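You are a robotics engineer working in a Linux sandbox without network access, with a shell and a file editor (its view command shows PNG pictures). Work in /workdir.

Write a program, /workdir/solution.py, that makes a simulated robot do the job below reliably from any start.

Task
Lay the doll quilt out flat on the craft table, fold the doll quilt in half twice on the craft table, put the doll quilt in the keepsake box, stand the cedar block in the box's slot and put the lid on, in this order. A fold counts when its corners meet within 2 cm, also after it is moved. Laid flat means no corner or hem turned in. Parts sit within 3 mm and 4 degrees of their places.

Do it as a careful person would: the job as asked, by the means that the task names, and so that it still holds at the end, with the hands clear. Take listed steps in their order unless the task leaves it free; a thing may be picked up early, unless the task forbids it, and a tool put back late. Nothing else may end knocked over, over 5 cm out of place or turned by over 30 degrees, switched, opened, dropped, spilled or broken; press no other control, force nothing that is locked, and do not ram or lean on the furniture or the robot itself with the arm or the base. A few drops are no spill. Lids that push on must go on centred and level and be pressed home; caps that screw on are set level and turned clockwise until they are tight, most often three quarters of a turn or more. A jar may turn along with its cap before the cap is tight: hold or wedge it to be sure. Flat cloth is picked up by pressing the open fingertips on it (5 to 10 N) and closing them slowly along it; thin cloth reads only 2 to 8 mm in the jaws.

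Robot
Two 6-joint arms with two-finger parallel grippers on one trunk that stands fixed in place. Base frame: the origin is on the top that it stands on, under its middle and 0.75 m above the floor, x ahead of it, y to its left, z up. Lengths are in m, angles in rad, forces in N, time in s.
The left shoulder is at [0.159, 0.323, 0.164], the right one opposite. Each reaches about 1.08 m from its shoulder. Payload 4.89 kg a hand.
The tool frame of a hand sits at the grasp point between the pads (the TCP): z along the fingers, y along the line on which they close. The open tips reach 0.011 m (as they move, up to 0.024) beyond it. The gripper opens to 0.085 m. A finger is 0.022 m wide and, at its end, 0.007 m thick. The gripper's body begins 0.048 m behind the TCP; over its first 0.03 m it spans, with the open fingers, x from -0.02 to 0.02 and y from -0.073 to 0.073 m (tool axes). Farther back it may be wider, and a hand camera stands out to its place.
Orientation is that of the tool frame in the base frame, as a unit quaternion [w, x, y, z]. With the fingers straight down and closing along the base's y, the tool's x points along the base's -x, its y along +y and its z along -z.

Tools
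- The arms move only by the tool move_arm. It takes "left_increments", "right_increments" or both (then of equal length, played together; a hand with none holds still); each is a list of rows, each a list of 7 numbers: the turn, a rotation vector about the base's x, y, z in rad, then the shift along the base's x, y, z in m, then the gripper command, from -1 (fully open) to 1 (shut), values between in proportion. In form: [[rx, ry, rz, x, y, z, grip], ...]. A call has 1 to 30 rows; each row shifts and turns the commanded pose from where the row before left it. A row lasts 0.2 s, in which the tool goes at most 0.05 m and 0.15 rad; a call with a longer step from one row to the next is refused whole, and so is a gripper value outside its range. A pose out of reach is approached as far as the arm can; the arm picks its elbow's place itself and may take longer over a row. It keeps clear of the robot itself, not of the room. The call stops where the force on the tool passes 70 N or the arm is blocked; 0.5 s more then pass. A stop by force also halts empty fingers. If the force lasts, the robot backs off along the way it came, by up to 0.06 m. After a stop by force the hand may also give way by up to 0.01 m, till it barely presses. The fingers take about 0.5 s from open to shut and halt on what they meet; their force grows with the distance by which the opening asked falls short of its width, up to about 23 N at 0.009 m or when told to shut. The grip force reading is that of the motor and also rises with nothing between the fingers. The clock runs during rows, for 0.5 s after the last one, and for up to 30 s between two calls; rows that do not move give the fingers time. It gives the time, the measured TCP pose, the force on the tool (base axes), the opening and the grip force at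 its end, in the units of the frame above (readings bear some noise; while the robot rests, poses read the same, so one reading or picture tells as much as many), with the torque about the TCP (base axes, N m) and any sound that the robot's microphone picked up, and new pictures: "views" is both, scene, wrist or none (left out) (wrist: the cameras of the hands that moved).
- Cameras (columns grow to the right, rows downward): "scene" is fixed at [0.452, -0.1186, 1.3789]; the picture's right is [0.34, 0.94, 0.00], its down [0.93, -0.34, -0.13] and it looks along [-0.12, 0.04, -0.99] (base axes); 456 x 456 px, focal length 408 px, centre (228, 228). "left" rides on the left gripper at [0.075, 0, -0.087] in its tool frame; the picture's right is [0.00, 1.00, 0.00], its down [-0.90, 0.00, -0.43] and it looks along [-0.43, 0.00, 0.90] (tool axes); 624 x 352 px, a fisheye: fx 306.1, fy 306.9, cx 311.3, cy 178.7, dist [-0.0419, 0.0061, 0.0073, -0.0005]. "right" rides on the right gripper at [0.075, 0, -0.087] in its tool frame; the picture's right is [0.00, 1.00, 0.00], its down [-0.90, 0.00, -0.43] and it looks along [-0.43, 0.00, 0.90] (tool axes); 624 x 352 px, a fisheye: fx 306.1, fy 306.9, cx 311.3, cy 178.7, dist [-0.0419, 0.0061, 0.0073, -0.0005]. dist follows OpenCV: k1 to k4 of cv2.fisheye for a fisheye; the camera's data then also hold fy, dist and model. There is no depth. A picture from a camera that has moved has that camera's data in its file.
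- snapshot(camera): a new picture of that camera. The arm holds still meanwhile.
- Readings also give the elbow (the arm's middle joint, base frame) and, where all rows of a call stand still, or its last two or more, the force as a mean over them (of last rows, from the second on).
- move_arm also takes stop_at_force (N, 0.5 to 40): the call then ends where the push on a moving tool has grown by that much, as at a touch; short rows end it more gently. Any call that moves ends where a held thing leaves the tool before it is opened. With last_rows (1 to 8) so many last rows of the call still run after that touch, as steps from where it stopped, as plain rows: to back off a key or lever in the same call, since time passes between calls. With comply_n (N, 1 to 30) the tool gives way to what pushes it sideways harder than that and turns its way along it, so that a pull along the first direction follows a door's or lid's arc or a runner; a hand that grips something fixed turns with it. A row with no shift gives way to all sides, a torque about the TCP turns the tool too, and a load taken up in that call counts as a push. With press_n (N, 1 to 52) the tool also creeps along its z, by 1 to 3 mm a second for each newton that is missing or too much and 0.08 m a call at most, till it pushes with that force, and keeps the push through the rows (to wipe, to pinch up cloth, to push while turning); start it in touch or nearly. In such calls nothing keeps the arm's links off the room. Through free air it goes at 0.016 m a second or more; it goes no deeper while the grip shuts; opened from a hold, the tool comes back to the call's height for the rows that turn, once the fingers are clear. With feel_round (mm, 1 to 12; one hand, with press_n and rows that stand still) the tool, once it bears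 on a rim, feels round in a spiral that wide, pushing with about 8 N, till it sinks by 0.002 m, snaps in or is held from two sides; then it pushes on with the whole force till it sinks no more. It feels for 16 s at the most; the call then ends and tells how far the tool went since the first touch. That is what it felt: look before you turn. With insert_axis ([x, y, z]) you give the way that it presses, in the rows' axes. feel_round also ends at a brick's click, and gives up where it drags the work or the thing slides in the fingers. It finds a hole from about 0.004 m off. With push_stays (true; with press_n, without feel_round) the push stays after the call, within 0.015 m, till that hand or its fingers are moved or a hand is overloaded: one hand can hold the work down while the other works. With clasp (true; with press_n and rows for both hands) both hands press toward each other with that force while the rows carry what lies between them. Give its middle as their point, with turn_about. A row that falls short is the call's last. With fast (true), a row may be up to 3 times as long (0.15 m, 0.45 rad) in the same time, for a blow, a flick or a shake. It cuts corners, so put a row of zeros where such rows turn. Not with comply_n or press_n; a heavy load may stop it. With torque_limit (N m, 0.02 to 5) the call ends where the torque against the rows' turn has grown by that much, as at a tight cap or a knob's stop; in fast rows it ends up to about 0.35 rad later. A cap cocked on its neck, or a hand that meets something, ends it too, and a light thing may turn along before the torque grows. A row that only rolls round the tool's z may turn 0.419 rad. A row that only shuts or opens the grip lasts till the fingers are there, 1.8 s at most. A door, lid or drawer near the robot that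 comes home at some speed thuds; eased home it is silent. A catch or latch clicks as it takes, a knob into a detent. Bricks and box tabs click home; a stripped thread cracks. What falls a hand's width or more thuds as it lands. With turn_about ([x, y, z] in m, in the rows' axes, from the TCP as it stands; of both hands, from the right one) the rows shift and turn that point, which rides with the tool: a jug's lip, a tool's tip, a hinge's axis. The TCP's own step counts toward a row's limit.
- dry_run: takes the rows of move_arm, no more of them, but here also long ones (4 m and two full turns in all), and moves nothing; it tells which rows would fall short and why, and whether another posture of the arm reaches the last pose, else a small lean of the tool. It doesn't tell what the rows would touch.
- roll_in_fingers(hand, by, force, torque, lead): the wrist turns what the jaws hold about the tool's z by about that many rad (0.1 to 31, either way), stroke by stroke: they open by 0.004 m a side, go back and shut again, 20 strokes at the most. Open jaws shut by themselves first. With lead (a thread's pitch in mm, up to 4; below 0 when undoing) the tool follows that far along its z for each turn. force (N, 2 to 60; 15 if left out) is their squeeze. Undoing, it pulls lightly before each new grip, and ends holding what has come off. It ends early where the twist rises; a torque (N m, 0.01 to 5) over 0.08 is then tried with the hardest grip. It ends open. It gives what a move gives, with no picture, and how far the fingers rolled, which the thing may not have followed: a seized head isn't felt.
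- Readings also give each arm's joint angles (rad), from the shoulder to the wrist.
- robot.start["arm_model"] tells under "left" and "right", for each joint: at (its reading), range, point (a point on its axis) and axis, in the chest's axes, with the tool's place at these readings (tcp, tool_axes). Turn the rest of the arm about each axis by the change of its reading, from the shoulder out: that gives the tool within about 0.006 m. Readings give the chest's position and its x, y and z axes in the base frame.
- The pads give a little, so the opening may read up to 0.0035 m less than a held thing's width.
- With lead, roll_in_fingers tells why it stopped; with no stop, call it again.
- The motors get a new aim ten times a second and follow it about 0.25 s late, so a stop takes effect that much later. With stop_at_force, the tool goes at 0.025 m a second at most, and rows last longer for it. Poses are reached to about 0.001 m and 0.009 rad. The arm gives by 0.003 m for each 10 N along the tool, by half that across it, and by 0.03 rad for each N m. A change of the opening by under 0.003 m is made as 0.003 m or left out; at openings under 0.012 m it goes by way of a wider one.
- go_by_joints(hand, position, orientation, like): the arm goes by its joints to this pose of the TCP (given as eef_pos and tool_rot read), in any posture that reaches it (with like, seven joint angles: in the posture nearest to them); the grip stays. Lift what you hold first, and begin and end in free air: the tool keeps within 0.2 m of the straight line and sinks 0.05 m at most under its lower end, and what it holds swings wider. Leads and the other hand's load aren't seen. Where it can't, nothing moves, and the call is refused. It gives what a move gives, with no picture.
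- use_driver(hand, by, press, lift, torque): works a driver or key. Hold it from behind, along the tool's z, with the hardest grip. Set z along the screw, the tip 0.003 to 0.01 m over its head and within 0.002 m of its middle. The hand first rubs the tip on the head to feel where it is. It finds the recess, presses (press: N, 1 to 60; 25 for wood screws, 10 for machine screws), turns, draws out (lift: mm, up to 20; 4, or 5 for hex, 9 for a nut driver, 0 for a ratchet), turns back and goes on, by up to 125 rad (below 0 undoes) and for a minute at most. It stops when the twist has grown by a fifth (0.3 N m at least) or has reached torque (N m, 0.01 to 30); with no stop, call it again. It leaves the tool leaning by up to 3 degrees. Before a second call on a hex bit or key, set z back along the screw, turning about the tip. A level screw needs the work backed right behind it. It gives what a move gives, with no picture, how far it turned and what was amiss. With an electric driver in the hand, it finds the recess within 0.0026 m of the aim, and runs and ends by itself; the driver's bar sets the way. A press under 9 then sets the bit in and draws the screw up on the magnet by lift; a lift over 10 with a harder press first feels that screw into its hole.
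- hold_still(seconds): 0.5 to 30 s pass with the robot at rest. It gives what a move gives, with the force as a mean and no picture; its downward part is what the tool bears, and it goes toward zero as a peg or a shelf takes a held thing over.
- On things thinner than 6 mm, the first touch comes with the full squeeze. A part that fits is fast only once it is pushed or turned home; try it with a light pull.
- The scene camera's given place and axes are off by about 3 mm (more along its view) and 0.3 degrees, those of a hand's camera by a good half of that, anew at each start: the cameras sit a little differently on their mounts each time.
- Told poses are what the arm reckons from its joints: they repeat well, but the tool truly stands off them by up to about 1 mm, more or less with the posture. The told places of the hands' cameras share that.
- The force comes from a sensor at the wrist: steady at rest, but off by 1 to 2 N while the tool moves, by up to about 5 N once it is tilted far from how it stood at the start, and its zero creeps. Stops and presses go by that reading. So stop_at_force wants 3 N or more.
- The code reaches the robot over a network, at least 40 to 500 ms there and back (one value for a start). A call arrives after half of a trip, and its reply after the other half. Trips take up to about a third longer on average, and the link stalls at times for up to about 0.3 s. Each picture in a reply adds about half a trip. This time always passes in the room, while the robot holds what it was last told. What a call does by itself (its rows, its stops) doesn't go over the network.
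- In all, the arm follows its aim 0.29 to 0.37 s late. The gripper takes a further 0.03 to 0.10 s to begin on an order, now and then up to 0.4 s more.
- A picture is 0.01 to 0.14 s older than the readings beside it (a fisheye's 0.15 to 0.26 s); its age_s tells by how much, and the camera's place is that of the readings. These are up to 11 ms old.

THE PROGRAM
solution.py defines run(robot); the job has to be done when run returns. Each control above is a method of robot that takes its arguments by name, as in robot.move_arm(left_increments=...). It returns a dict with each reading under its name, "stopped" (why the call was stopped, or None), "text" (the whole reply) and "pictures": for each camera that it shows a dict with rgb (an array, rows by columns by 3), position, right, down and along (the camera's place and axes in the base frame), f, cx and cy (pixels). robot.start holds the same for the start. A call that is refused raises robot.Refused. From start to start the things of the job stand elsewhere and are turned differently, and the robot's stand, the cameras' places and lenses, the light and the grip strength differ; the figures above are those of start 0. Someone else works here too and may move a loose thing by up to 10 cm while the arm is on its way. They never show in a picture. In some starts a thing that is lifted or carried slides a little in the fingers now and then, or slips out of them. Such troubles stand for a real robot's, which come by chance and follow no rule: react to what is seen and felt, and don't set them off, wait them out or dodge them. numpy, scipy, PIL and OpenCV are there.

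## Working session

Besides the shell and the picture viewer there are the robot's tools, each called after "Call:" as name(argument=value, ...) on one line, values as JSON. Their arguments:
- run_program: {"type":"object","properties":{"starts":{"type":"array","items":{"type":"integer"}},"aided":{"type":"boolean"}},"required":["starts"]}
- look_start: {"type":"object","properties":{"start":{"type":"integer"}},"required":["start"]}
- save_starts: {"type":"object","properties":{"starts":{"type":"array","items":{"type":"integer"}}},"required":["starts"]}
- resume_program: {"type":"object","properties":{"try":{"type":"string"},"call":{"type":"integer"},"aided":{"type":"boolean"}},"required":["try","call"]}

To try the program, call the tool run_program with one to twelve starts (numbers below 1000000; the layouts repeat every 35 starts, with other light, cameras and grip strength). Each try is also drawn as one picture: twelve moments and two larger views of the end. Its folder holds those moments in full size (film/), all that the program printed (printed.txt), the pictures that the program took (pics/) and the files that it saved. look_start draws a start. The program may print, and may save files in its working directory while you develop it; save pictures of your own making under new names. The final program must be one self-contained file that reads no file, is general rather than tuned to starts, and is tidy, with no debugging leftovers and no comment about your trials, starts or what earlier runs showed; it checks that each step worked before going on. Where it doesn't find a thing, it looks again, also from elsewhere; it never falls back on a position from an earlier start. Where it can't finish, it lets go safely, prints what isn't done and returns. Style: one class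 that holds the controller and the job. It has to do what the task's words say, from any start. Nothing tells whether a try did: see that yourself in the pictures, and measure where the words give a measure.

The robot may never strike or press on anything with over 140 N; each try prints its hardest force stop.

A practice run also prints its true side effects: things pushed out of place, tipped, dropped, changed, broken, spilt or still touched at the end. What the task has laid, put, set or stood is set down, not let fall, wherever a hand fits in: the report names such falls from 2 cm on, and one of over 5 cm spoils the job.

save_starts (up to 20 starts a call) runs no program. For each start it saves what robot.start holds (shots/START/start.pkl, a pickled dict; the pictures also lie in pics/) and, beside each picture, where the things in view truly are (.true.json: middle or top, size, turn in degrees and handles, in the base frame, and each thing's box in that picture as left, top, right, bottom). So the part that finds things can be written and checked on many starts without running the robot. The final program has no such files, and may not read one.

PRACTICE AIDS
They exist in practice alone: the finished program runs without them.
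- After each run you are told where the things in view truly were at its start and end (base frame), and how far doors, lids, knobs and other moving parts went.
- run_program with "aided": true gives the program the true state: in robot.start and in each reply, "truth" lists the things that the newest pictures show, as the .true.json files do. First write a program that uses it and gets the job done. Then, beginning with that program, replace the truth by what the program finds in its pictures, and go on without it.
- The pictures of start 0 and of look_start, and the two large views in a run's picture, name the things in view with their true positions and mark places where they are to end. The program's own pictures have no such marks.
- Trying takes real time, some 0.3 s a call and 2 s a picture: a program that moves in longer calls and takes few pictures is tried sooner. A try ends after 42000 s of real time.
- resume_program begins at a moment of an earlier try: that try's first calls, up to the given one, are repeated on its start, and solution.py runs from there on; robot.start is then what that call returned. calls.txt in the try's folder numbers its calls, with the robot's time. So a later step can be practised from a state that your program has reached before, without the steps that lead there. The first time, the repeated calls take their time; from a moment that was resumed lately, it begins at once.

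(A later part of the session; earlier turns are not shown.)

View /workdir/viz/sc0.png

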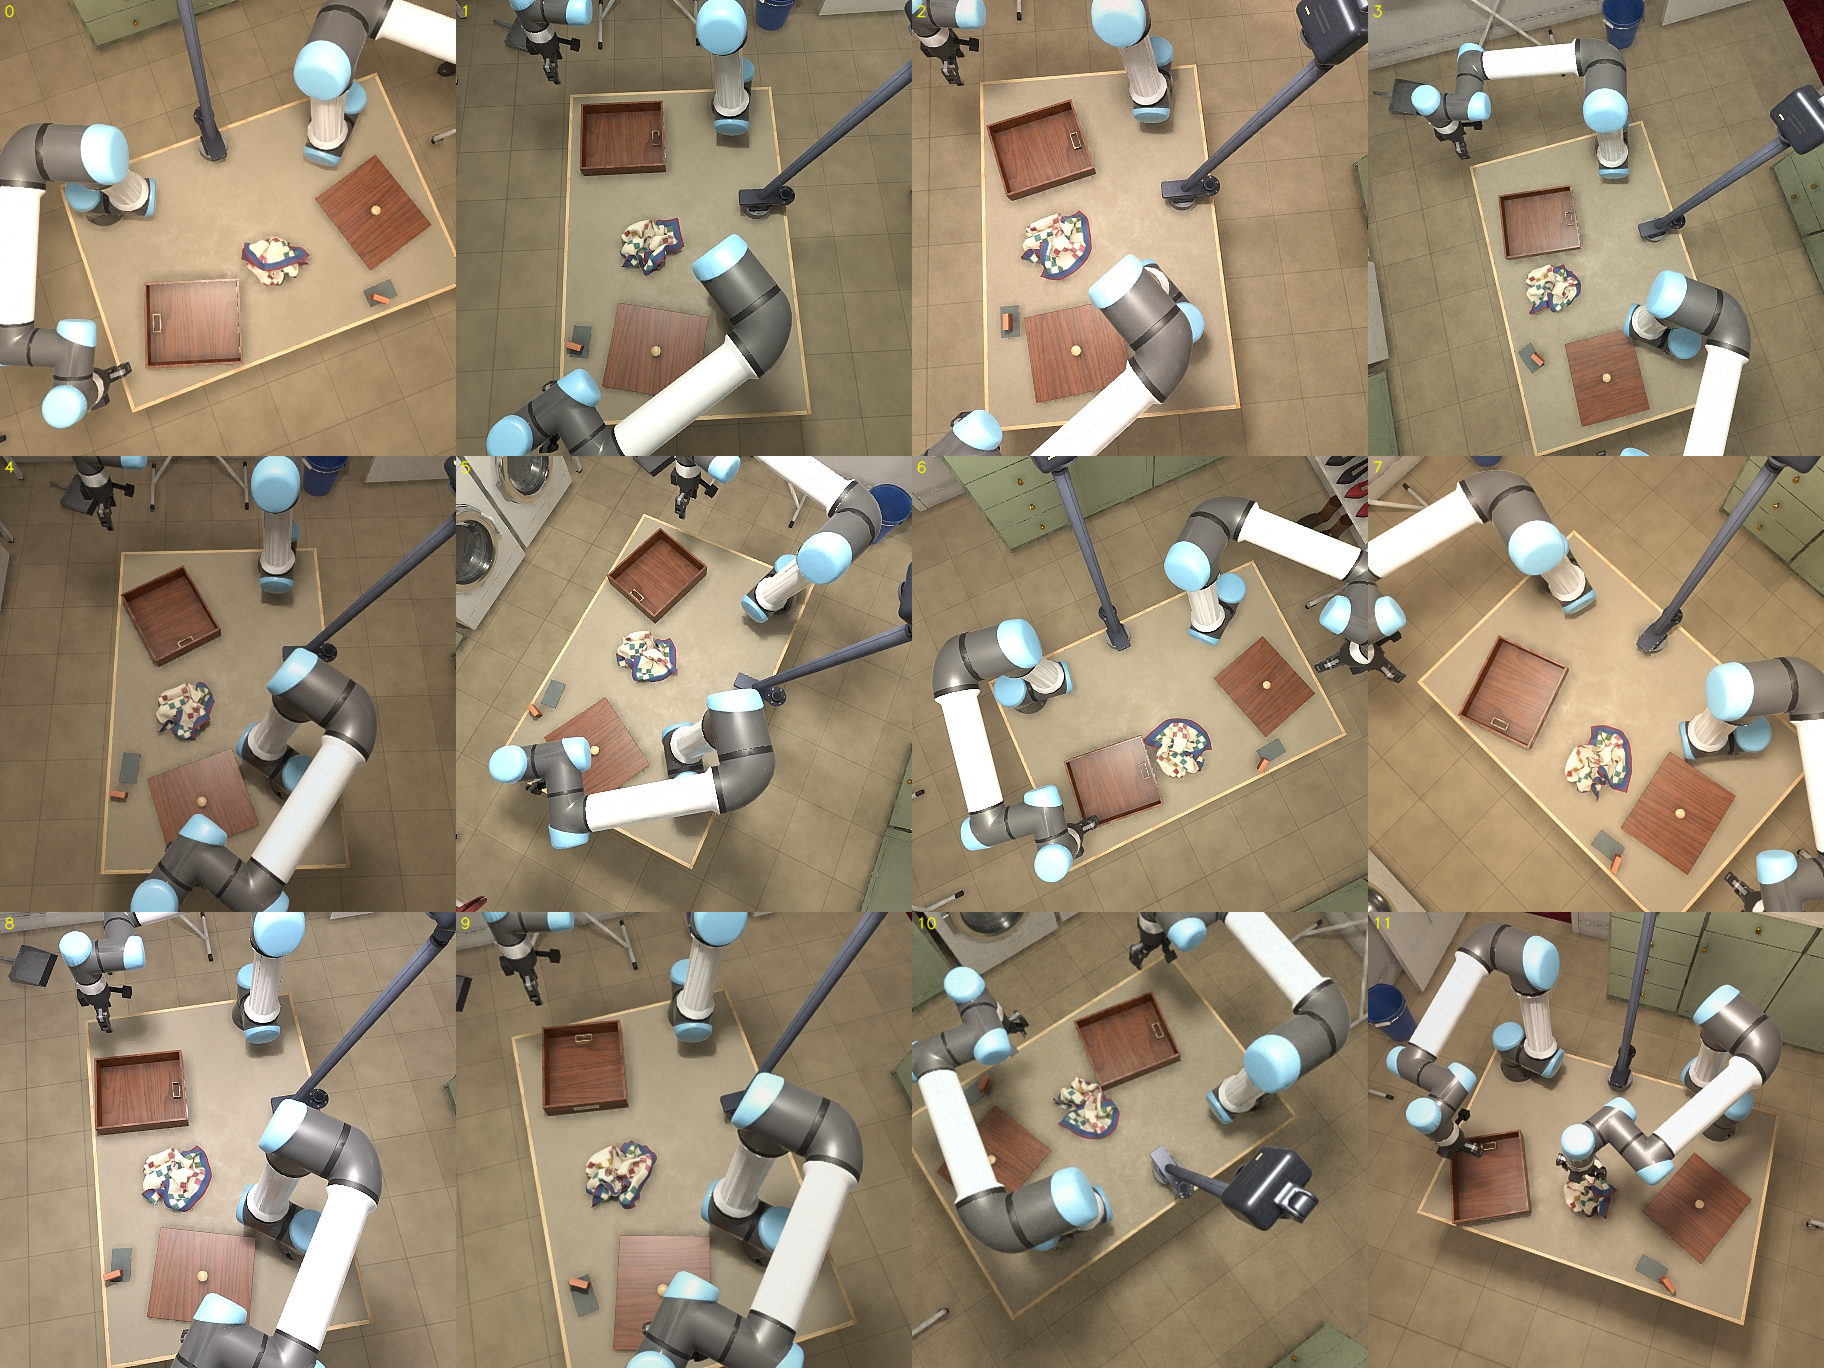

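View /workdir/viz/sc1.png

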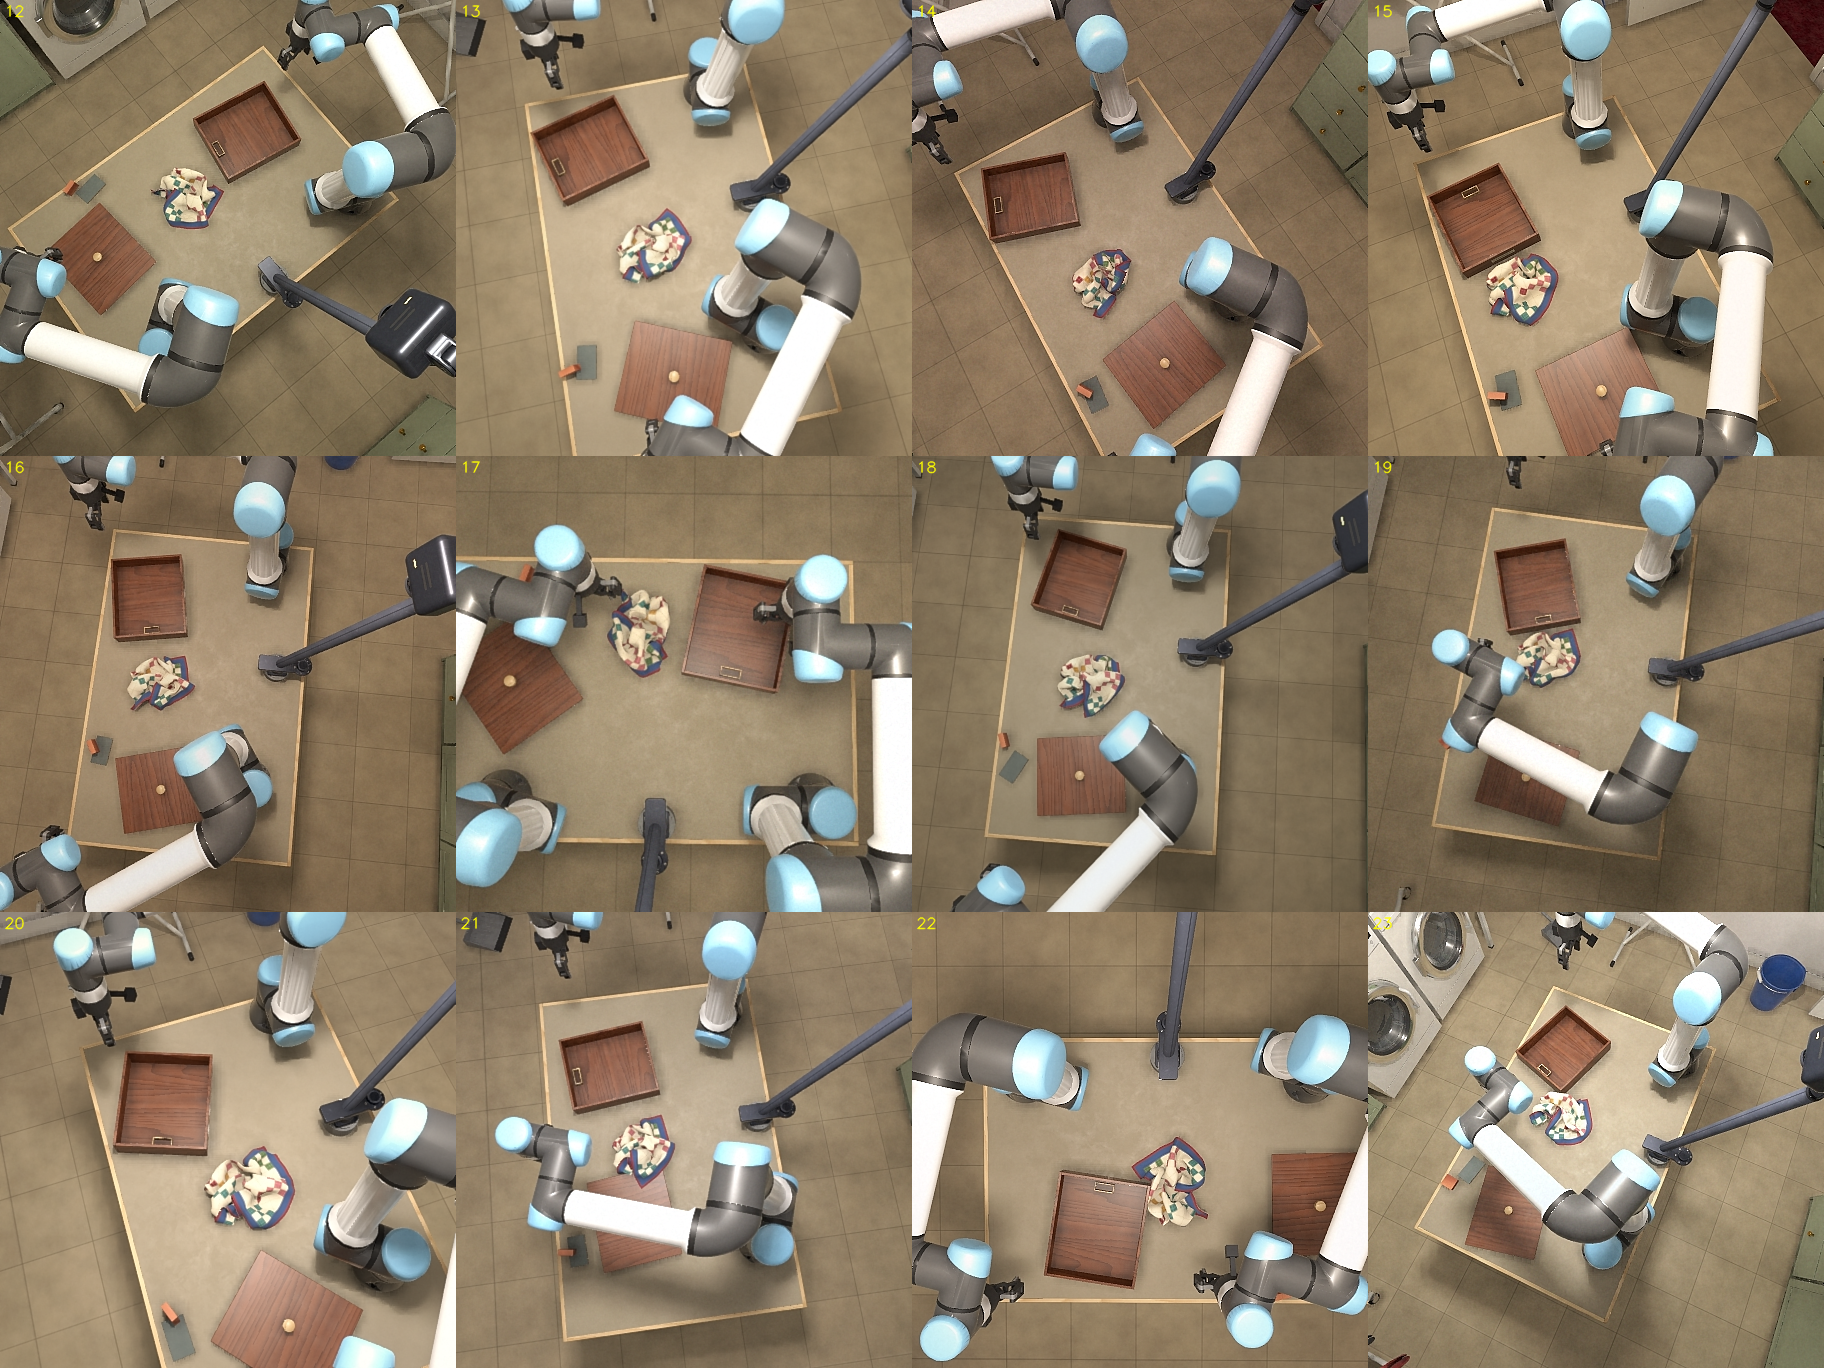

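View /workdir/viz/sc2.png

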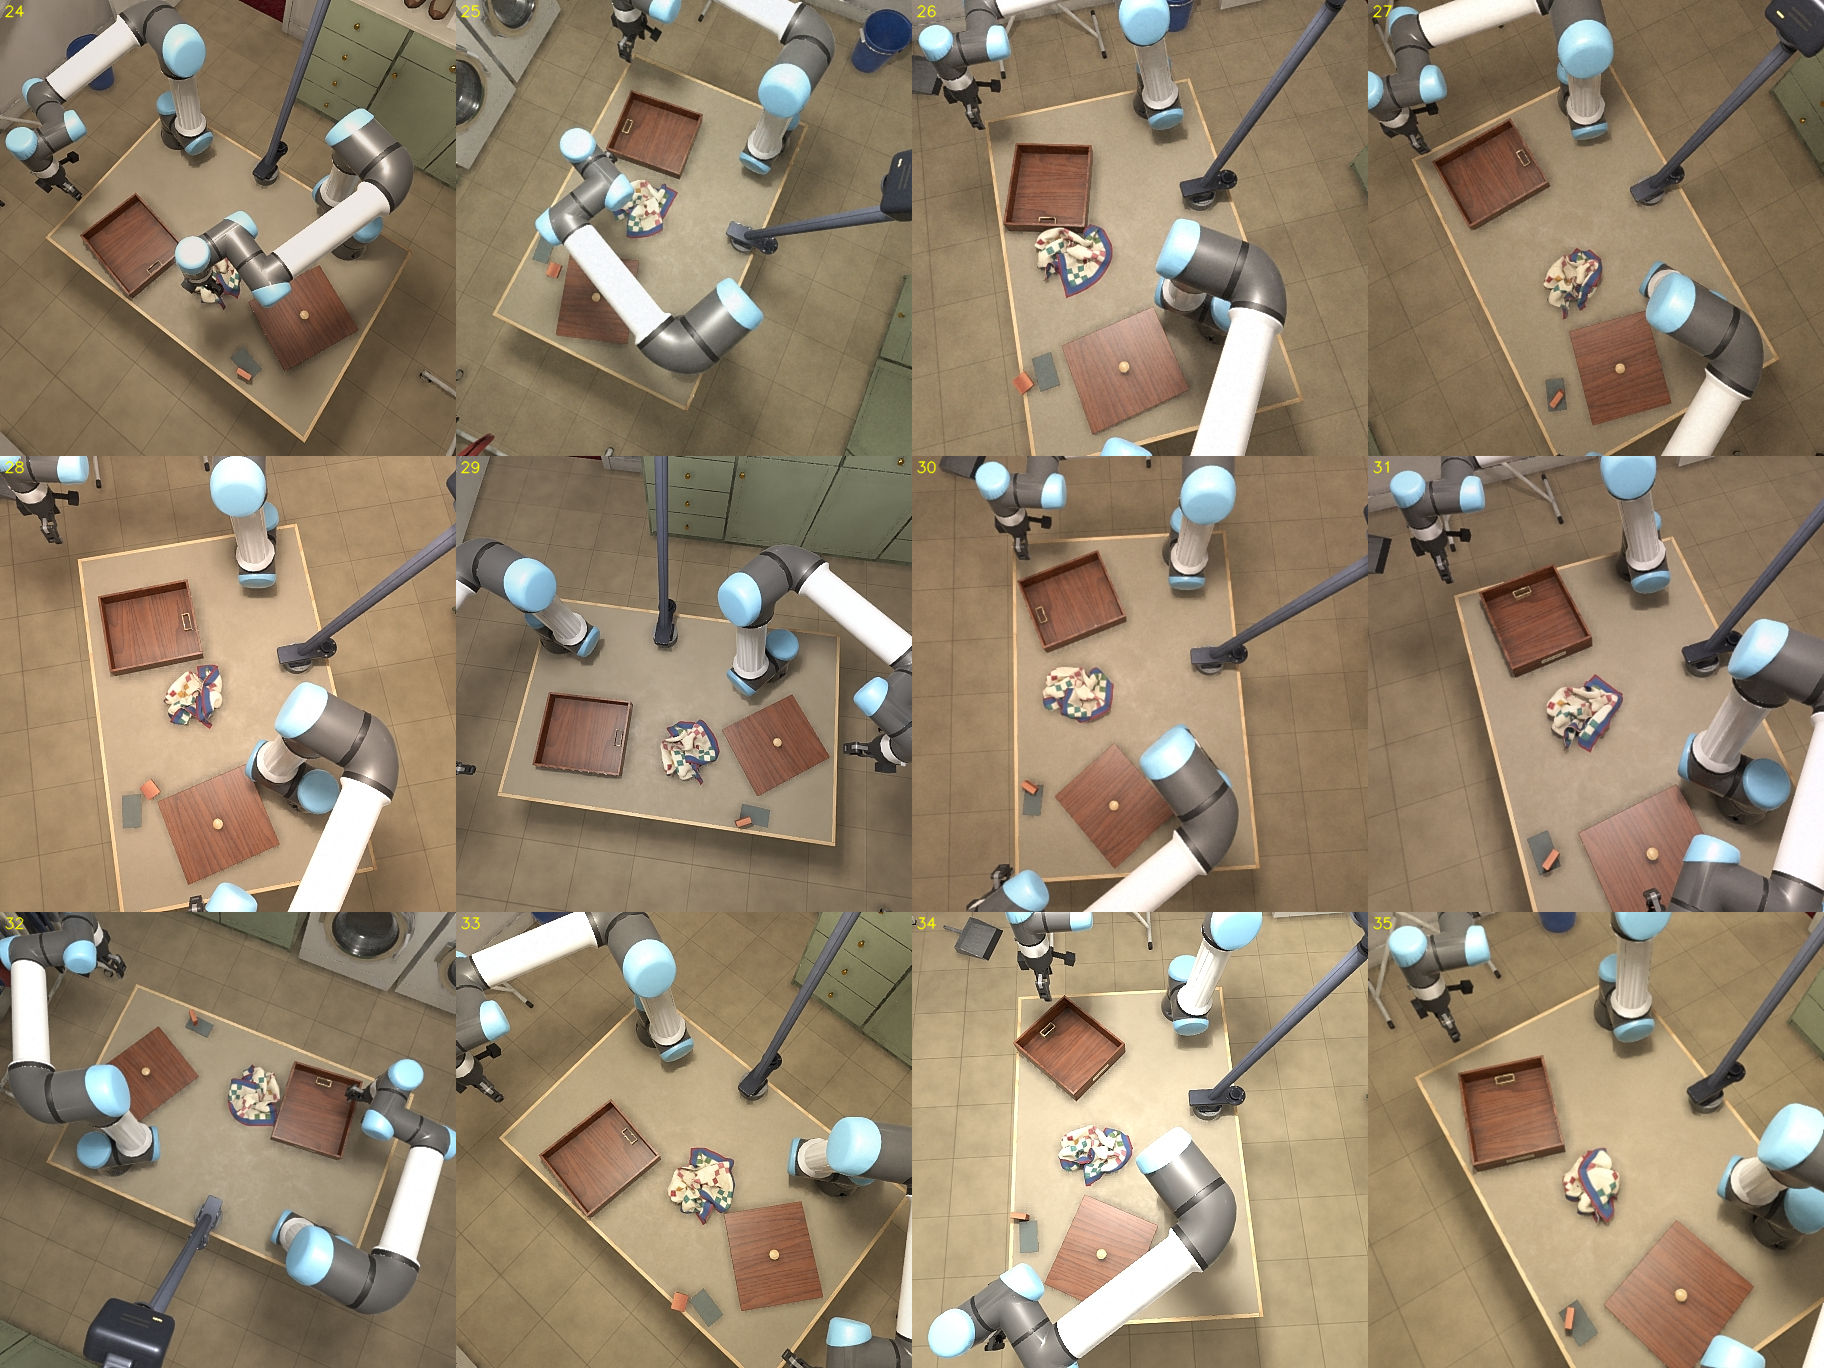

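```bash
cd /workdir; python3 - <<'E'
import json,pickle,numpy as np
for i in range(40):
    t=json.load(open(f'shots/{i}/pics/000_scene.true.json'))['things']
    s=pickle.load(open(f'shots/{i}/start.pkl','rb'))
    o=f'{i} '
    for x in t:
        n=x['name']
        if n=='doll quilt': o+=f"Q{x['centre'][:2]} {x['top_z']} {x['lies_open']} "
        elif n=='craft table': o+=f"T{x['top']}{x['size']}{x['yaw']:.0f} "
        elif n=='keepsake box' and 'top' in x: o+=f"G{x['size']} "
        elif n=='keepsake box': o+=f"B{x['centre'][:2]}{x['size']}{x['yaw']:.0f} "
        elif n=='cedar block': o+=f"C{x['centre']}{x['size']}{x['yaw']:.0f} "
        elif 'lid' in n: o+=f"L{x['centre'][:2]}{x['size'][2]} {x['yaw']:.0f} "
        else: o+=str(x)
    print(o.replace(', ',',').replace('0.','.'))
E
```

```text
0 Q[.434,.053] .08 .19 T[.34,.05,.0][1.19,.79]90 G[.25,.25] B[.536,-.264][.266,.306,.064]162 C[.68,.33,.03][.05,.018,.044]50 L[.406,.433].044 106 
1 Q[.391,.134] .069 .23 T[.29,.1,.0][1.19,.79]90 G[.25,.25] B[.475,-.281][.266,.306,.064]90 C[.635,.458,.03][.05,.018,.044]162 L[.374,.485].044 79 {'name': 'cedar block board','centre': [.622,.445,.004],'size': [.1,.06,.008],'yaw': 83.0,'tilt': 0,'foot_top_z': [.0,.008],'box': [113,325,136,358]}
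2 Q[.447,.121] .067 .29 T[.29,.1,.0][1.19,.79]90 G[.25,.25] B[.468,-.201][.266,.306,.064]104 C[.601,.369,.03][.05,.018,.044]90 L[.387,.477].044 96 {'name': 'cedar block board','centre': [.601,.369,.004],'size': [.1,.06,.008],'yaw': 9.0,'tilt': 0,'foot_top_z': [.0,.008],'box': [88,305,108,338]}
3 Q[.472,.111] .066 .24 T[.29,.1,.0][1.19,.79]90 G[.25,.25] B[.449,-.161][.266,.306,.064]83 C[.589,.359,.03][.05,.018,.044]-57 L[.353,.497].044 -3 
4 Q[.426,.172] .072 .24 T[.29,.1,.0][1.19,.79]90 G[.25,.25] B[.476,-.192][.266,.306,.064]27 C[.637,.455,.022][.05,.018,.044]170 L[.362,.485].044 108 
5 Q[.434,.038] .06 .27 T[.34,.05,.0][1.19,.79]90 G[.25,.25] B[.537,-.287][.266,.306,.064]-18 C[.697,.412,.022][.05,.018,.044]157 L[.422,.441].044 -119 {'name': 'cedar block board','centre': [.677,.325,.004],'size': [.1,.06,.008],'yaw': 96.0,'tilt': 0,'foot_top_z': [.0,.008],'box': [85,223,110,253]}
6 Q[.513,.026] .061 .3 T[.34,.05,.0][1.19,.79]90 G[.25,.25] B[.507,-.251][.266,.306,.064]-7 C[.693,.288,.027][.05,.018,.044]126 L[.428,.441].044 105 
7 Q[.455,.159] .06 .29 T[.29,.1,.0][1.19,.79]90 G[.25,.25] B[.472,-.215][.266,.306,.064]-71 C[.639,.422,.03][.05,.018,.044]22 L[.378,.467].044 100 
8 Q[.43,.161] .055 .28 T[.29,.1,.0][1.19,.79]90 G[.25,.25] B[.501,-.153][.266,.306,.064]87 C[.643,.44,.03][.05,.018,.044]-171 L[.377,.486].044 75 
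9 Q[.437,.103] .063 .24 T[.29,.1,.0][1.19,.79]90 G[.25,.25] B[.46,-.289][.266,.306,.064]171 C[.608,.388,.03][.05,.018,.044]-30 L[.389,.469].044 164 {'name': 'cedar block board','centre': [.61,.42,.004],'size': [.1,.06,.008],'yaw': 96.0,'tilt': 0,'foot_top_z': [.0,.008],'box': [112,362,143,405]}
10 Q[.353,.1] .066 .26 T[.29,.1,.0][1.19,.79]90 G[.25,.25] B[.465,-.153][.266,.306,.064]168 C[.619,.358,.028][.05,.018,.044]-51 L[.372,.475].044 -163 {'name': 'cedar block board','centre': [.625,.421,.004],'size': [.1,.06,.008],'yaw': 95.0,'tilt': 0,'foot_top_z': [.0,.008],'box': [51,169,76,195]}
11 Q[.461,.02] .062 .25 T[.34,.05,.0][1.19,.79]90 G[.25,.25] B[.537,-.338][.266,.306,.064]118 C[.694,.373,.027][.05,.018,.044]-124 L[.402,.415].044 -115 
12 Q[.435,.06] .057 .28 T[.34,.05,.0][1.19,.79]90 G[.25,.25] B[.484,-.259][.266,.306,.064]-8 C[.712,.378,.022][.05,.018,.044]-70 L[.441,.442].044 97 {'name': 'cedar block board','centre': [.673,.324,.004],'size': [.1,.06,.008],'yaw': 101.0,'tilt': 0,'foot_top_z': [.0,.008],'box': [76,174,106,204]}
13 Q[.363,.107] .058 .27 T[.29,.1,.0][1.19,.79]90 G[.25,.25] B[.484,-.264][.266,.306,.064]-75 C[.657,.418,.027][.05,.018,.044]13 L[.358,.497].044 -114 {'name': 'cedar block board','centre': [.609,.405,.004],'size': [.1,.06,.008],'yaw': 8.0,'tilt': 0,'foot_top_z': [.0,.008],'box': [120,345,141,380]}
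14 Q[.41,.129] .078 .23 T[.29,.1,.0][1.19,.79]90 G[.25,.25] B[.486,-.253][.266,.306,.064]-109 C[.635,.409,.03][.05,.018,.044]121 L[.374,.469].044 97 {'name': 'cedar block board','centre': [.619,.436,.004],'size': [.1,.06,.008],'yaw': 84.0,'tilt': 0,'foot_top_z': [.0,.008],'box': [169,375,197,414]}
15 Q[.486,.09] .059 .28 T[.29,.1,.0][1.19,.79]90 G[.25,.25] B[.513,-.171][.266,.306,.064]-173 C[.638,.375,.03][.05,.018,.044]-25 L[.362,.477].044 92 
16 Q[.436,.098] .063 .27 T[.29,.1,.0][1.19,.79]90 G[.25,.25] B[.501,-.217][.266,.306,.064]10 C[.633,.353,.03][.05,.018,.044]120 L[.372,.477].044 105 {'name': 'cedar block board','centre': [.608,.365,.004],'size': [.1,.06,.008],'yaw': 84.0,'tilt': 0,'foot_top_z': [.0,.008],'box': [90,279,113,310]}
17 Q[.532,.055] .065 .23 T[.34,.05,.0][1.19,.79]90 G[.25,.25] B[.528,-.221][.266,.306,.064]79 C[.676,.375,.03][.05,.018,.044]-19 L[.377,.409].044 126 {'name': 'cedar block board','centre': [.662,.349,.004],'size': [.1,.06,.008],'yaw': 64.0,'tilt': 0,'foot_top_z': [.0,.008]}
18 Q[.381,.133] .072 .29 T[.29,.1,.0][1.19,.79]90 G[.25,.25] B[.445,-.24][.266,.306,.064]-13 C[.656,.367,.022][.05,.018,.044]111 L[.376,.465].044 -83 
19 Q[.447,.012] .056 .27 T[.34,.05,.0][1.19,.79]90 G[.25,.25] B[.506,-.244][.266,.306,.064]19 C[.734,.35,.009][.05,.018,.044]-127 L[.435,.432].044 -98 {'name': 'cedar block board','centre': [.671,.325,.004],'size': [.1,.06,.008],'yaw': 105.0,'tilt': 0,'foot_top_z': [.0,.008]}
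20 Q[.347,.113] .058 .32 T[.29,.1,.0][1.19,.79]90 G[.25,.25] B[.48,-.208][.266,.306,.064]-21 C[.629,.367,.028][.05,.018,.044]113 L[.353,.488].044 -139 
21 Q[.422,.058] .06 .27 T[.34,.05,.0][1.19,.79]90 G[.25,.25] B[.495,-.247][.266,.306,.064]-84 C[.697,.37,.03][.05,.018,.044]172 L[.471,.289].044 6 {'name': 'cedar block board','centre': [.669,.372,.004],'size': [.1,.06,.008],'yaw': 93.0,'tilt': 0,'foot_top_z': [.0,.008],'box': [111,322,133,356]}
22 Q[.388,.017] .059 .28 T[.34,.05,.0][1.19,.79]90 G[.25,.25] B[.505,-.203][.266,.306,.064]81 C[.699,.339,.03][.05,.018,.044]-77 L[.436,.449].044 91 {'name': 'cedar block board','centre': [.665,.369,.004],'size': [.1,.06,.008],'yaw': 97.0,'tilt': 0,'foot_top_z': [.0,.008]}
23 Q[.428,.017] .064 .3 T[.34,.05,.0][1.19,.79]90 G[.25,.25] B[.538,-.251][.266,.306,.064]-18 C[.7,.442,.009][.05,.018,.044]175 L[.433,.442].044 -168 {'name': 'cedar block board','centre': [.65,.364,.004],'size': [.1,.06,.008],'yaw': 79.0,'tilt': 0,'foot_top_z': [.0,.008],'box': [90,244,118,272]}
24 Q[.47,.09] .065 .25 T[.34,.05,.0][1.19,.79]90 G[.25,.25] B[.555,-.234][.266,.306,.064]-12 C[.686,.367,.03][.05,.018,.044]96 L[.401,.431].044 -117 {'name': 'cedar block board','centre': [.654,.357,.004],'size': [.1,.06,.008],'yaw': 76.0,'tilt': 0,'foot_top_z': [.0,.008],'box': [230,347,262,381]}
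25 Q[.417,.044] .059 .28 T[.34,.05,.0][1.19,.79]90 G[.25,.25] B[.486,-.239][.266,.306,.064]-86 C[.605,.406,.009][.05,.018,.044]96 L[.407,.426].044 -162 
26 Q[.477,.092] .056 .31 T[.29,.1,.0][1.19,.79]90 G[.25,.25] B[.491,-.149][.266,.306,.064]-16 C[.681,.455,.009][.05,.018,.044]-63 L[.38,.484].044 99 
27 Q[.377,.151] .071 .22 T[.29,.1,.0][1.19,.79]90 G[.25,.25] B[.455,-.305][.266,.306,.064]93 C[.594,.458,.03][.05,.018,.044]-154 L[.371,.471].044 167 {'name': 'cedar block board','centre': [.597,.452,.004],'size': [.1,.06,.008],'yaw': 69.0,'tilt': 0,'foot_top_z': [.0,.008],'box': [177,377,199,412]}
28 Q[.355,.069] .073 .21 T[.29,.1,.0][1.19,.79]90 G[.25,.25] B[.464,-.189][.266,.306,.064]92 C[.547,.337,.009][.05,.018,.044]-62 L[.352,.474].044 102 
29 Q[.446,.144] .063 .26 T[.29,.1,.0][1.19,.79]90 G[.25,.25] B[.432,-.228][.266,.306,.064]1 C[.652,.371,.03][.05,.018,.044]115 L[.367,.468].044 35 
30 Q[.475,.082] .06 .28 T[.29,.1,.0][1.19,.79]90 G[.25,.25] B[.468,-.24][.266,.306,.064]-71 C[.628,.393,.03][.05,.018,.044]-36 L[.355,.468].044 -142 {'name': 'cedar block board','centre': [.626,.438,.004],'size': [.1,.06,.008],'yaw': 83.0,'tilt': 0,'foot_top_z': [.0,.008],'box': [110,328,132,360]}
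31 Q[.408,.044] .063 .26 T[.29,.1,.0][1.19,.79]90 G[.25,.25] B[.454,-.303][.266,.306,.064]-174 C[.608,.41,.03][.05,.018,.044]37 L[.354,.48].044 -83 {'name': 'cedar block board','centre': [.624,.384,.004],'size': [.1,.06,.008],'yaw': 94.0,'tilt': 0,'foot_top_z': [.0,.008],'box': [159,374,193,419]}
32 Q[.498,.019] .057 .28 T[.34,.05,.0][1.19,.79]90 G[.25,.25] B[.519,-.216][.266,.306,.064]-84 C[.682,.364,.03][.05,.018,.044]45 L[.405,.44].044 61 {'name': 'cedar block board','centre': [.67,.335,.004],'size': [.1,.06,.008],'yaw': 86.0,'tilt': 0,'foot_top_z': [.0,.008],'box': [185,104,214,126]}
33 Q[.399,.094] .063 .3 T[.34,.05,.0][1.19,.79]90 G[.25,.25] B[.55,-.22][.266,.306,.064]82 C[.718,.287,.009][.05,.018,.044]26 L[.41,.416].044 -39 {'name': 'cedar block board','centre': [.676,.361,.004],'size': [.1,.06,.008],'yaw': 79.0,'tilt': 0,'foot_top_z': [.0,.008],'box': [233,376,267,415]}
34 Q[.413,.143] .061 .27 T[.29,.1,.0][1.19,.79]90 G[.25,.25] B[.482,-.25][.266,.306,.064]-135 C[.651,.353,.022][.05,.018,.044]-11 L[.385,.486].044 -26 {'name': 'cedar block board','centre': [.625,.419,.004],'size': [.1,.06,.008],'yaw': 93.0,'tilt': 0,'foot_top_z': [.0,.008],'box': [107,308,127,341]}
35 Q[.434,.053] .08 .19 T[.34,.05,.0][1.19,.79]90 G[.25,.25] B[.536,-.264][.266,.306,.064]162 C[.68,.329,.03][.05,.018,.044]50 L[.406,.433].044 106 {'name': 'cedar block board','centre': [.668,.35,.004],'size': [.1,.06,.008],'yaw': 92.0,'tilt': 0,'foot_top_z': [.0,.008],'box': [191,387,230,435]}
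36 Q[.391,.134] .069 .23 T[.29,.1,.0][1.19,.79]90 G[.25,.25] B[.475,-.281][.266,.306,.064]90 C[.635,.458,.03][.05,.018,.044]162 L[.374,.485].044 79 {'name': 'cedar block board','centre': [.622,.445,.004],'size': [.1,.06,.008],'yaw': 83.0,'tilt': 0,'foot_top_z': [.0,.008],'box': [114,355,136,388]}
37 Q[.447,.121] .067 .29 T[.29,.1,.0][1.19,.79]90 G[.25,.25] B[.468,-.201][.266,.306,.064]104 C[.601,.369,.03][.05,.018,.044]90 L[.387,.477].044 96 {'name': 'cedar block board','centre': [.601,.369,.004],'size': [.1,.06,.008],'yaw': 9.0,'tilt': 0,'foot_top_z': [.0,.008],'box': [97,246,122,276]}
38 Q[.471,.111] .066 .24 T[.29,.1,.0][1.19,.79]90 G[.25,.25] B[.449,-.16][.266,.306,.064]83 C[.588,.359,.03][.05,.018,.044]-57 L[.352,.497].044 -3 
39 Q[.426,.172] .072 .24 T[.29,.1,.0][1.19,.79]90 G[.25,.25] B[.476,-.192][.266,.306,.064]27 C[.637,.455,.022][.05,.018,.044]170 L[.362,.485].044 108 
```

Call:
look_start(start=26)

```text
clock: 0.0
left_eef_pos: [0.4673, 0.7534, 0.3977]
left_tool_rot: [0.001, -0.001, 1.0, 0.001]
left_wrist_force: [0.0, 0.0, 0.0]
left_torque: [0.0, 0.0, 0.0]
left_opening: 0.0853
left_gripper_force: 0.1
left_joint angles: [-0.942, 0.047, 0.0, 1.393, 1.442, 1.571, -0.942]
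left_elbow: [0.0769, 0.432, 0.5891]
right_eef_pos: [0.6244, -0.2967, 0.2988]
right_tool_rot: [0.0, 0.0, 1.0, 0.0]
right_wrist_force: [0.0, 0.0, 0.0]
right_torque: [0.0, 0.0, 0.0]
right_opening: 0.0853
right_gripper_force: 0.0
right_joint angles: [-0.019, 0.171, 0.0, 1.508, 1.679, 1.571, -0.019]
right_elbow: [0.1321, -0.4137, 0.583]
chest position: [-0.0001, 0.0, 0.1641]
chest axes: [[1.0, 0.0004, 0.0], [-0.0004, 1.0, 0.0], [0.0, 0.0, 1.0]]
pictures: runs/003_start26/pics/000_scene.png, runs/003_start26/pics/000_right.png, runs/003_start26/pics/000_left.png
```

```bash
cd /workdir; cat > solution.py <<'E'
import numpy as np, pickle, os, time
from scipy.spatial.transform import Rotation as Rot
DOWN=np.diag([-1.,1,-1])
def ori(yaw=0,pitch=0,roll=0):
    return Rot.from_euler('z',yaw,degrees=True).as_matrix()@Rot.from_euler('y',pitch,degrees=True).as_matrix()@Rot.from_euler('x',roll,degrees=True).as_matrix()@DOWN
class B:
    def __init__(s,r):
        s.r=r;s.o=r.start;s.g={'left':-1,'right':-1};s.n=0
    def pose(s,h):
        q=s.o[h+'_tool_rot'];return np.array(s.o[h+'_eef_pos']),Rot.from_quat([q[1],q[2],q[3],q[0]]).as_matrix()
    def go(s,step=0.04,hold=0,kw={},**t):
        d={}
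        n=1
        for h,(p,R,g) in t.items():
            p0,R0=s.pose(h)
            dp=np.zeros(3) if p is None else np.array(p)-p0
            dr=np.zeros(3) if R is None else Rot.from_matrix(R@R0.T).as_rotvec()
            if g is not None: s.g[h]=g
            d[h]=(dr,dp); n=max(n,int(np.ceil(np.linalg.norm(dp)/step)),int(np.ceil(np.linalg.norm(dr)/0.14)))
        rows={h:[list(dr/n)+list(dp/n)+[s.g[h]]]*n+[[0]*6+[s.g[h]]]*hold for h,(dr,dp) in d.items()}
        for i in range(0,n+hold,30):
            s.o=s.r.move_arm(**{h+'_increments':[[float(x) for x in r] for r in v[i:i+30]] for h,v in rows.items()},**kw)
            if s.o['stopped']: print('stopped',s.o['stopped']);break
        return s.o
    def snap(s,c,name):
        o=s.r.snapshot(camera=c)
        pickle.dump(o,open(f'{name}.pkl','wb'))
        print(name,[x for x in o.get('truth',[]) if x['name']=='doll quilt'] if isinstance(o.get('truth'),list) else o.get('truth'))
        return o
def run(robot):
    print(os.getcwd(),os.listdir('.'),os.path.exists('/workdir/dev'))
    b=B(robot)
    T={x['name']:x for x in robot.start['truth']} if isinstance(robot.start['truth'],list) else {x['name']:x for x in robot.start['truth']['things']}
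    print(robot.start['truth'])
    q=np.array(T['doll quilt']['centre']);bx=np.array(T['keepsake box']['centre']);c=np.array(T['cedar block']['centre']);l=np.array(T['keepsake box lid']['centre'])
    o=b.go(left=([q[0]+0.075,q[1],0.17],ori(0,25.5),-1),right=([bx[0]+0.1,bx[1]-0.05,0.22],ori(0,25.5),-1))
    print(o['text'])
    o=b.snap('left','q1');print(o['text'],o.keys())
    b.snap('right','b1')
    b.go(left=([c[0]+0.05,c[1],0.12],ori(0,25.5),-1),right=([bx[0]+0.05,bx[1]+0.08,0.12],ori(0,25.5),-1))
    b.snap('left','c1');b.snap('right','b2')
    b.go(left=([l[0]+0.1,l[1],0.2],ori(0,25.5),-1),right=([0.5,-0.5,0.3],ori(0,0),-1))
    b.snap('left','l1')
    b.go(left=([0.45,0.65,0.3],ori(0,0),-1))
    k=np.array(T['doll quilt']['own_corners'][3])
    b.go(right=([k[0],k[1],0.2],ori(0,0),-0.0))
    b.go(right=([k[0],k[1],0.06],ori(0,0),-0.0))
    b.snap('right','k1')
    o=b.go(right=([k[0],k[1],0.0],ori(0,0),-0.0),kw=dict(stop_at_force=4));print(o['text'])
    b.snap('right','k2')
    o=robot.move_arm(right_increments=[[0]*6+[g] for g in np.linspace(0,1,8)]+[[0]*6+[1]]*3,press_n=7);b.o=o;b.g['right']=1;print(o['text'])
    b.snap('right','k3')
    o=b.go(right=([k[0]+0.05,k[1]+0.08,0.3],ori(0,0),1),hold=2);print(o['text'])
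    b.snap('right','k4');b.snap('scene','k4s')
    o=b.go(right=([k[0]+0.05,k[1]+0.08,0.6],ori(0,0),1),hold=2);print(o['text'])
    b.snap('right','k5');b.snap('scene','k5s')
    o=b.go(left=([0.45,0.4,0.3],ori(-90,-50),-1));print(o['text'])
    b.snap('left','k5l')
    b.go(right=([0.45,0.1,0.6],ori(0,0),1),hold=2)
    b.go(right=([0.15+0.1,0.0,0.02],ori(0,0),1),hold=2)
    b.go(right=(None,None,-1),hold=3)
    b.go(right=([0.4,-0.2,0.3],None,-1),left=([0.45,0.6,0.3],ori(0,0),-1))
    b.snap('scene','k6s')
E
```

```text
(no output)
```

Call:
run_program(starts=[26], aided=true)

```text
start 26: the program ran to its end; ended at 44 s after 29 calls; force stops 1, the hardest at 91 N; side effects: none; picture: runs/004_start26/film.png
truly, at the start (base frame, m): doll quilt middle [0.477, 0.092, 0.02], its own corners [[0.492, 0.048, 0.001], [0.572, 0.166, 0.016], [0.513, 0.234, 0.001], [0.388, 0.005, 0.005]], 31% lying open; craft table top [0.29, 0.1, 0.0], turned 90.0 degrees; keepsake box top [0.486, -0.168, 0.006], turned -16.0 degrees; keepsake box middle [0.491, -0.149, 0.032], turned -16.0 degrees; cedar block middle [0.681, 0.455, 0.009], turned -63.0 degrees; keepsake box lid middle [0.38, 0.484, 0.022], turned 99.0 degrees
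truly, at the end (base frame, m): doll quilt middle [0.477, 0.093, 0.02], its own corners [[0.492, 0.048, 0.001], [0.572, 0.166, 0.016], [0.513, 0.234, 0.001], [0.389, 0.006, 0.007]], 30% lying open; craft table top [0.29, 0.1, 0.0], turned 90.0 degrees; keepsake box top [0.483, -0.162, 0.006], turned -17.0 degrees; keepsake box middle [0.489, -0.144, 0.032], turned -17.0 degrees; cedar block middle [0.681, 0.455, 0.009], turned -63.0 degrees; keepsake box lid middle [0.38, 0.484, 0.022], turned 99.0 degrees; cedar block board middle [0.612, 0.438, 0.004], turned 96.0 degrees
joint angles: [0.712, 0.654, 0.0, 0.037, 0.696, 1.571, 0.71]
right_elbow: [0.2511, -0.2459, 0.501]
right hand out of reach, approached as far as the arm can: row 12 (row 12: joint 3 at its end (1 is at the shoulder); short by 0.039 m and 0.0 rad)
right joints allow a turn about the tool's z of: [2.269, -3.665]
chest position: [-0.0001, 0.0, 0.1641]
chest axes: [[1.0, 0.0, 0.0], [0.0, 1.0, 0.0], [0.0, 0.0, 1.0]]
stops so far: 1, the hardest at 91 N
k5 [{'name': 'doll quilt', 'centre': [0.477, 0.093, 0.02], 'corners': [[0.351, 0.158, 0.008], [0.357, 0.024, 0.003], [0.563, 0.019, 0.02], [0.513, 0.234, 0.001]], 'top_z': 0.057, 'own_corners': [[0.492, 0.048, 0.001], [0.572, 0.166, 0.016], [0.513, 0.234, 0.001], [0.389, 0.006, 0.007]], 'lies_open': 0.3}]
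k5s [{'name': 'doll quilt', 'centre': [0.477, 0.093, 0.02], 'corners': [[0.351, 0.158, 0.008], [0.357, 0.024, 0.003], [0.563, 0.019, 0.02], [0.513, 0.234, 0.001]], 'top_z': 0.057, 'own_corners': [[0.492, 0.048, 0.001], [0.572, 0.166, 0.016], [0.513, 0.234, 0.001], [0.389, 0.006, 0.007]], 'lies_open': 0.3}]
clock: 32.0
left_eef_pos: [0.4495, 0.3989, 0.3001]
left_tool_rot: [0.298, 0.642, 0.641, -0.298]
left_wrist_force: [0.5, -0.9, 0.0]
left_torque: [0.09, 0.05, -0.11]
left_opening: 0.0853
left_gripper_force: 0.1
left_joint angles: [-0.721, -0.152, 0.0, 1.892, 1.077, 0.96, -2.51]
left_elbow: [0.016, 0.3719, 0.5841]
right_eef_pos: [0.4343, 0.0794, 0.5614]
right_tool_rot: [0.001, 0.0, 1.0, 0.003]
right_wrist_force: [0.0, 0.2, 0.2]
right_torque: [-0.03, -0.01, 0.0]
right_opening: 0.0
right_gripper_force: 23.1
right_joint angles: [0.71, 0.656, 0.0, 0.033, 0.695, 1.569, 0.71]
right_elbow: [0.2521, -0.2461, 0.5011]
left joints allow a turn about the tool's z of: [0.524, -5.585]
chest position: [-0.0001, 0.0, 0.1641]
chest axes: [[1.0, 0.0, 0.0], [0.0, 1.0, 0.0], [0.0, 0.0, 1.0]]
stops so far: 1, the hardest at 91 N
k5l [{'name': 'doll quilt', 'centre': [0.477, 0.093, 0.02], 'corners': [[0.351, 0.158, 0.008], [0.357, 0.024, 0.003], [0.563, 0.019, 0.02], [0.513, 0.234, 0.001]], 'top_z': 0.057, 'own_corners': [[0.492, 0.048, 0.001], [0.572, 0.166, 0.016], [0.513, 0.234, 0.001], [0.389, 0.006, 0.007]], 'lies_open': 0.3}]
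k6s [{'name': 'doll quilt', 'centre': [0.477, 0.093, 0.02], 'corners': [[0.351, 0.158, 0.008], [0.357, 0.024, 0.003], [0.563, 0.019, 0.02], [0.513, 0.234, 0.001]], 'top_z': 0.057, 'own_corners': [[0.492, 0.048, 0.001], [0.572, 0.166, 0.016], [0.513, 0.234, 0.001], [0.389, 0.006, 0.007]], 'lies_open': 0.3}]
```

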